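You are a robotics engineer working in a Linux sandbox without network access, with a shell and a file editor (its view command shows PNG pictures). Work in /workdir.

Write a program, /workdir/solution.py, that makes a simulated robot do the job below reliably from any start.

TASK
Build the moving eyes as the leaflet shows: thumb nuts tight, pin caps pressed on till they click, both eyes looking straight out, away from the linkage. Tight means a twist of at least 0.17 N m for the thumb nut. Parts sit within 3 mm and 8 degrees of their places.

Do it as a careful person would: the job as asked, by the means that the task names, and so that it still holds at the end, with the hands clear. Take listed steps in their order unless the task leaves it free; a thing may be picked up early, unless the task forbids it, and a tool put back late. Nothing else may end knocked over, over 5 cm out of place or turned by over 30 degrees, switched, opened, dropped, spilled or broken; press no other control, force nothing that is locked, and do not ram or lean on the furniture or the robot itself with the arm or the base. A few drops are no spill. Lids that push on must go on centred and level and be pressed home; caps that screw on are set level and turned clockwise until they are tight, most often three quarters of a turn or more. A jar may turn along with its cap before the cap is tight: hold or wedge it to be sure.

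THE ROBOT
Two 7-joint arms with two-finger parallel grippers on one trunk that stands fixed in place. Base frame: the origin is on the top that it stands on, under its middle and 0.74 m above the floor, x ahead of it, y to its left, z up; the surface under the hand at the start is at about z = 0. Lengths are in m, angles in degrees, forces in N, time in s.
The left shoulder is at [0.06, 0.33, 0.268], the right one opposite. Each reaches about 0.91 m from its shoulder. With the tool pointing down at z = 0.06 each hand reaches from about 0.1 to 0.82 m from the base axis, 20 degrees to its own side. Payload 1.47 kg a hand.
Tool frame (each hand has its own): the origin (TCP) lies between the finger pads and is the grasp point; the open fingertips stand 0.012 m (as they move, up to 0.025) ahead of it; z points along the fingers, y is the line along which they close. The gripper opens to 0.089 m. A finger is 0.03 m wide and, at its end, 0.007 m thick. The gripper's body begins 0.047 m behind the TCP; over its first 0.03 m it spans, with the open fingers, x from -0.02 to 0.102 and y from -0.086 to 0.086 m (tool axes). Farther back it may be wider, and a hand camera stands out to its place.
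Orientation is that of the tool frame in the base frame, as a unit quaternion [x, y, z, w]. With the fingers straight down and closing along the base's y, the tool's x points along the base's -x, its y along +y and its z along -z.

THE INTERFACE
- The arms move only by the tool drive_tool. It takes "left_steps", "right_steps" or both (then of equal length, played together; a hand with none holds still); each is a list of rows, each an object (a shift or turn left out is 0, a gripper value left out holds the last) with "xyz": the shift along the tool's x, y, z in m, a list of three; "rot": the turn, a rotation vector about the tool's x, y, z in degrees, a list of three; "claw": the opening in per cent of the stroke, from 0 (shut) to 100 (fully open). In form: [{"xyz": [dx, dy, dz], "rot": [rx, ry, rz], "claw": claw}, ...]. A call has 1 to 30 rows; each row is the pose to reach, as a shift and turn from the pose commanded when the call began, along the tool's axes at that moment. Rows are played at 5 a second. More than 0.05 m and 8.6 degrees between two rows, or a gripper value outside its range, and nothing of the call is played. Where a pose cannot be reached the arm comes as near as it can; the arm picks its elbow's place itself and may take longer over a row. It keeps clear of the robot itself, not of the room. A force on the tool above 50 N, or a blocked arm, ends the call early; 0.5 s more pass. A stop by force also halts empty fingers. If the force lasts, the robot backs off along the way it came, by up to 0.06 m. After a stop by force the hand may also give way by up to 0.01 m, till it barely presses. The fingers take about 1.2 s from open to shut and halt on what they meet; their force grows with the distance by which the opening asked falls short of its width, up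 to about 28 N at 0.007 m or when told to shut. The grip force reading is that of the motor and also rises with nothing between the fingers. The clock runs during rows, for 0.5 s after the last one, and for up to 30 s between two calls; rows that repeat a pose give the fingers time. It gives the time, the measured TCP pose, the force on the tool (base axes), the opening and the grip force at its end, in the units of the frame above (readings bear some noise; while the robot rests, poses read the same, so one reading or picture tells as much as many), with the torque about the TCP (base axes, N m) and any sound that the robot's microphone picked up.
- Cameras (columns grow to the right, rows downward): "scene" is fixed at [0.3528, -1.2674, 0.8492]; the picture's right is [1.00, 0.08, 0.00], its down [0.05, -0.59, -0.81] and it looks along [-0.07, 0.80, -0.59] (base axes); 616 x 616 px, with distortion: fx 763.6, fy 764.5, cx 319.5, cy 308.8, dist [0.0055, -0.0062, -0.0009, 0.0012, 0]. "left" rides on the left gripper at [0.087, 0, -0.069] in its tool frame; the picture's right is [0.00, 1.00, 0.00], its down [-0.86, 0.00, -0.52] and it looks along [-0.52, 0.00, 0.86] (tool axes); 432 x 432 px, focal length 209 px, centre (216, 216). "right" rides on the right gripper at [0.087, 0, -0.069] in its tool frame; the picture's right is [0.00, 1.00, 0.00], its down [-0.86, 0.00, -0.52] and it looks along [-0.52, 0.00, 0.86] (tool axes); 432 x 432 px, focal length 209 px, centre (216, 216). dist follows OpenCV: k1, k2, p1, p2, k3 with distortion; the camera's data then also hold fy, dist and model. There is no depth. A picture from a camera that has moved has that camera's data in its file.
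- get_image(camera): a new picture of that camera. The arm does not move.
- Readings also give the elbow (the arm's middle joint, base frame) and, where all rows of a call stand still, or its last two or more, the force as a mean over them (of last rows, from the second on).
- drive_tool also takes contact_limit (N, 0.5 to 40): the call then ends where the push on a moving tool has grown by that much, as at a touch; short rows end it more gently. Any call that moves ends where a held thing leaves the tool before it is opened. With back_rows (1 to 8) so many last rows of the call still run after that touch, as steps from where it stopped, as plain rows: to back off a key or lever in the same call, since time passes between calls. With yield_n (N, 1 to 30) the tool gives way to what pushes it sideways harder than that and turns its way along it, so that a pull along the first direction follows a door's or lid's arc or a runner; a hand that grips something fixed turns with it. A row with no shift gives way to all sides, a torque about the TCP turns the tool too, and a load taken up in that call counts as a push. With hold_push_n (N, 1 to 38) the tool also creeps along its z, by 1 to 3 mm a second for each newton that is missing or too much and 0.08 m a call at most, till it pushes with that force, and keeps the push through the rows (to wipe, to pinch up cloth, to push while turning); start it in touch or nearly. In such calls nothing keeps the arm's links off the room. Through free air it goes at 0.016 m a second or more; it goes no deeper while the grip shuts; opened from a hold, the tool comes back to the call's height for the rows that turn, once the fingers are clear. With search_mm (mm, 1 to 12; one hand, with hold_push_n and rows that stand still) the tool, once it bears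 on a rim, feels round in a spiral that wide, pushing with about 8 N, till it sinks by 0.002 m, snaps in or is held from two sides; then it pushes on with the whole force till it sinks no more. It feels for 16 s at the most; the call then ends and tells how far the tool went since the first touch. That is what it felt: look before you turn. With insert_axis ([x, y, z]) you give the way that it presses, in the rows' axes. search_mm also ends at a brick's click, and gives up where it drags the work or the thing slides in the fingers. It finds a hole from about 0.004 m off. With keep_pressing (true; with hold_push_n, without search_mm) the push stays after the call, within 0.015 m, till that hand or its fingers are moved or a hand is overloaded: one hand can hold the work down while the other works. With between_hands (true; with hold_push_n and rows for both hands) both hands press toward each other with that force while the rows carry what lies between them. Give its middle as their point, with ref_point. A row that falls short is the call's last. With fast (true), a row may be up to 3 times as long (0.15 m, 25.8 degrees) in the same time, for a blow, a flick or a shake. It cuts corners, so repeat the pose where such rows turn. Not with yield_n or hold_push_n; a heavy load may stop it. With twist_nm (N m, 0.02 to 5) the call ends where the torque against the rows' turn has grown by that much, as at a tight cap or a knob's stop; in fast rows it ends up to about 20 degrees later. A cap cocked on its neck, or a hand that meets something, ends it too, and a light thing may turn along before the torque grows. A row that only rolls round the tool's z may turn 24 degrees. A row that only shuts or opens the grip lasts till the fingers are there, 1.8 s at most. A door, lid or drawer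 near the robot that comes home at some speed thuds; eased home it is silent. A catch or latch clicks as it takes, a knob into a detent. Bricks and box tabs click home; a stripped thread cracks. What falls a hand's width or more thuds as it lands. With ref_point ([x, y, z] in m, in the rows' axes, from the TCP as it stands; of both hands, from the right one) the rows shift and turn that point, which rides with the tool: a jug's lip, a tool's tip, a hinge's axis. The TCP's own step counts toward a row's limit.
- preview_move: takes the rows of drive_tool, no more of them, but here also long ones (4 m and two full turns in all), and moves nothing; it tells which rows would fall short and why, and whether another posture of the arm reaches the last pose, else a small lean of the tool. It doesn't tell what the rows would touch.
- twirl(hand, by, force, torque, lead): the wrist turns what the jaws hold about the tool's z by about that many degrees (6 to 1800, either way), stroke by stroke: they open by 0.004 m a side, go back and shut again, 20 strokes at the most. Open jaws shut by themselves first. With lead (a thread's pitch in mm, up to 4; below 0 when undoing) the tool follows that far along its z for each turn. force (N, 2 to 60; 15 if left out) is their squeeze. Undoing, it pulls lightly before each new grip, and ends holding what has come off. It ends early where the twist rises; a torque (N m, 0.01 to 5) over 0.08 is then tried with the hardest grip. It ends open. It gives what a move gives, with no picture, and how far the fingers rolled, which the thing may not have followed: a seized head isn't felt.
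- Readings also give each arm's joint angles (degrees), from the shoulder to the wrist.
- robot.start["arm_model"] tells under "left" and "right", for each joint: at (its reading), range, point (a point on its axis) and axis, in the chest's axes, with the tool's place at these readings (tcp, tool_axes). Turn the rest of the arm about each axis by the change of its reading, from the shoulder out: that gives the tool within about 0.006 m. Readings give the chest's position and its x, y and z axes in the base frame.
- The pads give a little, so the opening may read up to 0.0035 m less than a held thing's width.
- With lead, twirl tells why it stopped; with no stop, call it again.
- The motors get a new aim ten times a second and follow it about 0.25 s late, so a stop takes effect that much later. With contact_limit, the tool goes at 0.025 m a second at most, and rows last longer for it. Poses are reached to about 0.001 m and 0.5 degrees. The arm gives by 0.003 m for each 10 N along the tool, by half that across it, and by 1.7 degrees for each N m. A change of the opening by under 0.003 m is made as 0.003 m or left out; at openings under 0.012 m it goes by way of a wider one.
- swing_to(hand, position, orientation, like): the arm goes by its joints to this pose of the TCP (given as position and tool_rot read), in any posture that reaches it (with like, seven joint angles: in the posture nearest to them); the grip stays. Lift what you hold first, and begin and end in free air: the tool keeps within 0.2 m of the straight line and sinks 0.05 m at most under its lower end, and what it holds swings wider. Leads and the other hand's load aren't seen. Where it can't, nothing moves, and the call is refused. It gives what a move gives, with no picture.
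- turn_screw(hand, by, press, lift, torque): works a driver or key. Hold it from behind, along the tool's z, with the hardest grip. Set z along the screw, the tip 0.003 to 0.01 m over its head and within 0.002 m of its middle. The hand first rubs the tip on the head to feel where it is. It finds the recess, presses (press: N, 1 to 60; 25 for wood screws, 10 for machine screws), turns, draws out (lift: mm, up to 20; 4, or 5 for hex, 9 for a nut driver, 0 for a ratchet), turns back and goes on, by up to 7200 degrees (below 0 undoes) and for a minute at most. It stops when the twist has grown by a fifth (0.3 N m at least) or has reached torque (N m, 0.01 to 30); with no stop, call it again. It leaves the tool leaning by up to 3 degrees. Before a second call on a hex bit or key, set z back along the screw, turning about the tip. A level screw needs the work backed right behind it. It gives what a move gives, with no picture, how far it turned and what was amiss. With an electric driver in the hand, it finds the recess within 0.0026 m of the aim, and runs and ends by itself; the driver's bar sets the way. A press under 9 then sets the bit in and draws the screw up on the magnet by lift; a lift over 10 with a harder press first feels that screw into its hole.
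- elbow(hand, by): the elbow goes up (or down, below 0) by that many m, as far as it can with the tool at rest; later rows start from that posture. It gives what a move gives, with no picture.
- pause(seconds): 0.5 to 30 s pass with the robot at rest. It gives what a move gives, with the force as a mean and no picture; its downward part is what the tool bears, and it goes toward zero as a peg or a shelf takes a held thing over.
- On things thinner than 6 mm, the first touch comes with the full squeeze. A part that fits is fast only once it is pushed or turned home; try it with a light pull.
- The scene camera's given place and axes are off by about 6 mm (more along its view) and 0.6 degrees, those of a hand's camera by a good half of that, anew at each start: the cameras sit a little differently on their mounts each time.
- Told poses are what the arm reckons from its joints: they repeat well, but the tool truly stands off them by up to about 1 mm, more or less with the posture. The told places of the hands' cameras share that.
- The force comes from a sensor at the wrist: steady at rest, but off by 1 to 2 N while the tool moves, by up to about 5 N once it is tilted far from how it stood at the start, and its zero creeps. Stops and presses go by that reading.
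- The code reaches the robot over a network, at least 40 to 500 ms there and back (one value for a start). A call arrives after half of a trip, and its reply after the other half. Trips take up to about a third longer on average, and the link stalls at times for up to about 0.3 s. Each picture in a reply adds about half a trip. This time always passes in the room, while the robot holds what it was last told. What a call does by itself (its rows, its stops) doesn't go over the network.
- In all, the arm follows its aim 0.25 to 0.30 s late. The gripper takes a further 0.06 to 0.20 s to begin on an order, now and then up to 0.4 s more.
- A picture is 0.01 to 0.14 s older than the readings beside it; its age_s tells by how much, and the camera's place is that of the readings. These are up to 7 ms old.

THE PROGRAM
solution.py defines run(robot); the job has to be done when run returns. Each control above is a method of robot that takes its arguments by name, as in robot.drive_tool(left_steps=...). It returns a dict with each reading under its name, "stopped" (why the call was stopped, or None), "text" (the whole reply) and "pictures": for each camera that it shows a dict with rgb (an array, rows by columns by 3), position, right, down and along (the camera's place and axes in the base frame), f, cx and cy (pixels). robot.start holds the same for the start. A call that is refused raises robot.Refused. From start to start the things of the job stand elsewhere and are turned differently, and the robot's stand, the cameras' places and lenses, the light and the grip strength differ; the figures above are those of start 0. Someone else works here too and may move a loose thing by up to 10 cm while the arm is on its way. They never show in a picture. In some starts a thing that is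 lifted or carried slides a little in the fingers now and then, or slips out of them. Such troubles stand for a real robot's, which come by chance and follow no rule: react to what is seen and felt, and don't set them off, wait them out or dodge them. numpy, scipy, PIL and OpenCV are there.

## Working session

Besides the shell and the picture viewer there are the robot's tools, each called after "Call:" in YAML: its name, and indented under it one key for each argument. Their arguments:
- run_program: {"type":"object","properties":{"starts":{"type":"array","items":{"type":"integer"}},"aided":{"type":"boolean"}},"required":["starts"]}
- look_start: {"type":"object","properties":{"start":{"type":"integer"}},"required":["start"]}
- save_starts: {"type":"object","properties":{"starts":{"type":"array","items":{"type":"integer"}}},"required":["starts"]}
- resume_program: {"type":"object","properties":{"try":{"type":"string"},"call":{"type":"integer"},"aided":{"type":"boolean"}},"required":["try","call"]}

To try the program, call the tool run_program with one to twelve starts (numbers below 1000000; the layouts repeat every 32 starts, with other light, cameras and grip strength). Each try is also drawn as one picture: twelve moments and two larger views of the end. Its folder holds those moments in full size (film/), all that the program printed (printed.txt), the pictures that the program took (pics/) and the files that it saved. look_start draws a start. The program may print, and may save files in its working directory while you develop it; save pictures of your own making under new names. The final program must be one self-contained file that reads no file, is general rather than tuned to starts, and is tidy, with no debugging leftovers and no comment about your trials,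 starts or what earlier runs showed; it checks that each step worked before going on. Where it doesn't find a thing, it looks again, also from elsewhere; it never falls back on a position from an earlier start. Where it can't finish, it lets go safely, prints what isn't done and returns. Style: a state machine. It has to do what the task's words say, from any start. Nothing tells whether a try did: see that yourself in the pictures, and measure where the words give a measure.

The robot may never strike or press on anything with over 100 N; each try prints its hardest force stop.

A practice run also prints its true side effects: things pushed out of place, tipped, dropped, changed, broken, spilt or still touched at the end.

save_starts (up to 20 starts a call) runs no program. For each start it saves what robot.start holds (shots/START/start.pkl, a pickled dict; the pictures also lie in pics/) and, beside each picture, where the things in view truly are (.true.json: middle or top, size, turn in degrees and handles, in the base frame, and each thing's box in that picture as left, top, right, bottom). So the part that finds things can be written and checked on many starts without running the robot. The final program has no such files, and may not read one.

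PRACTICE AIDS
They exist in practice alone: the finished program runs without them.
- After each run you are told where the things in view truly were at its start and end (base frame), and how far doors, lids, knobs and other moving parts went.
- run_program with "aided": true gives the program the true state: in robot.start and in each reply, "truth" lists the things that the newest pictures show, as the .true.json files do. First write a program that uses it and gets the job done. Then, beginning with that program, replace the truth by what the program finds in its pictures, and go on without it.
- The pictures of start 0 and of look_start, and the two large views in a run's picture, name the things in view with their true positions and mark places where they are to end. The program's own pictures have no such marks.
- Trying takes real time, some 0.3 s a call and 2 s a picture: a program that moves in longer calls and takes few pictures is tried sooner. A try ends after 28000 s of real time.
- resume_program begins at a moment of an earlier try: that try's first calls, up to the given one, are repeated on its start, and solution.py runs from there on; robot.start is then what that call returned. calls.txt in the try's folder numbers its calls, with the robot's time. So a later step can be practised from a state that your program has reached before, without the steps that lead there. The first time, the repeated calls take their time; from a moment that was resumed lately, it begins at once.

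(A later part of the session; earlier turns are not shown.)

View /workdir/tmp/a.png

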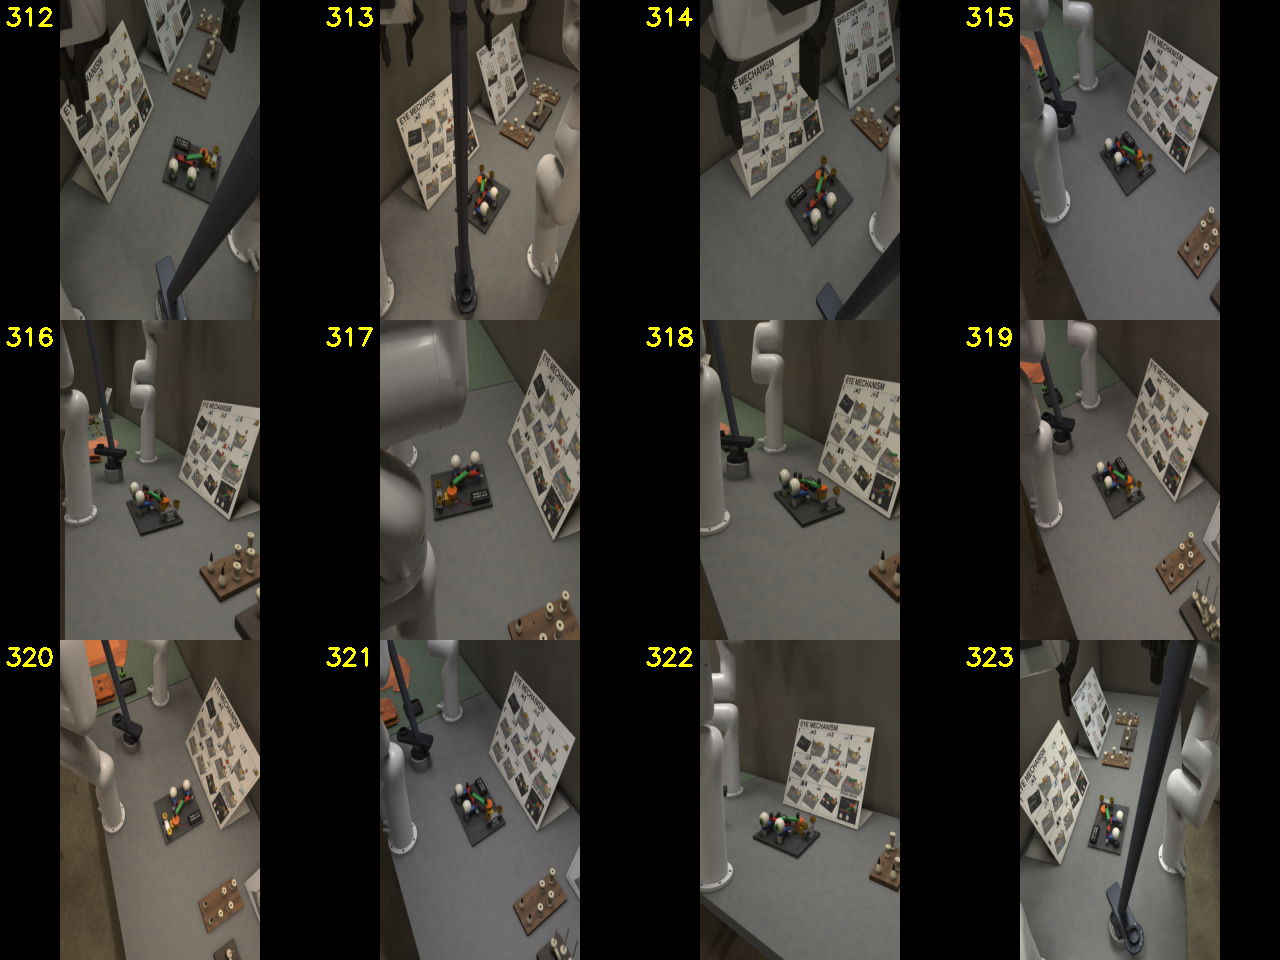

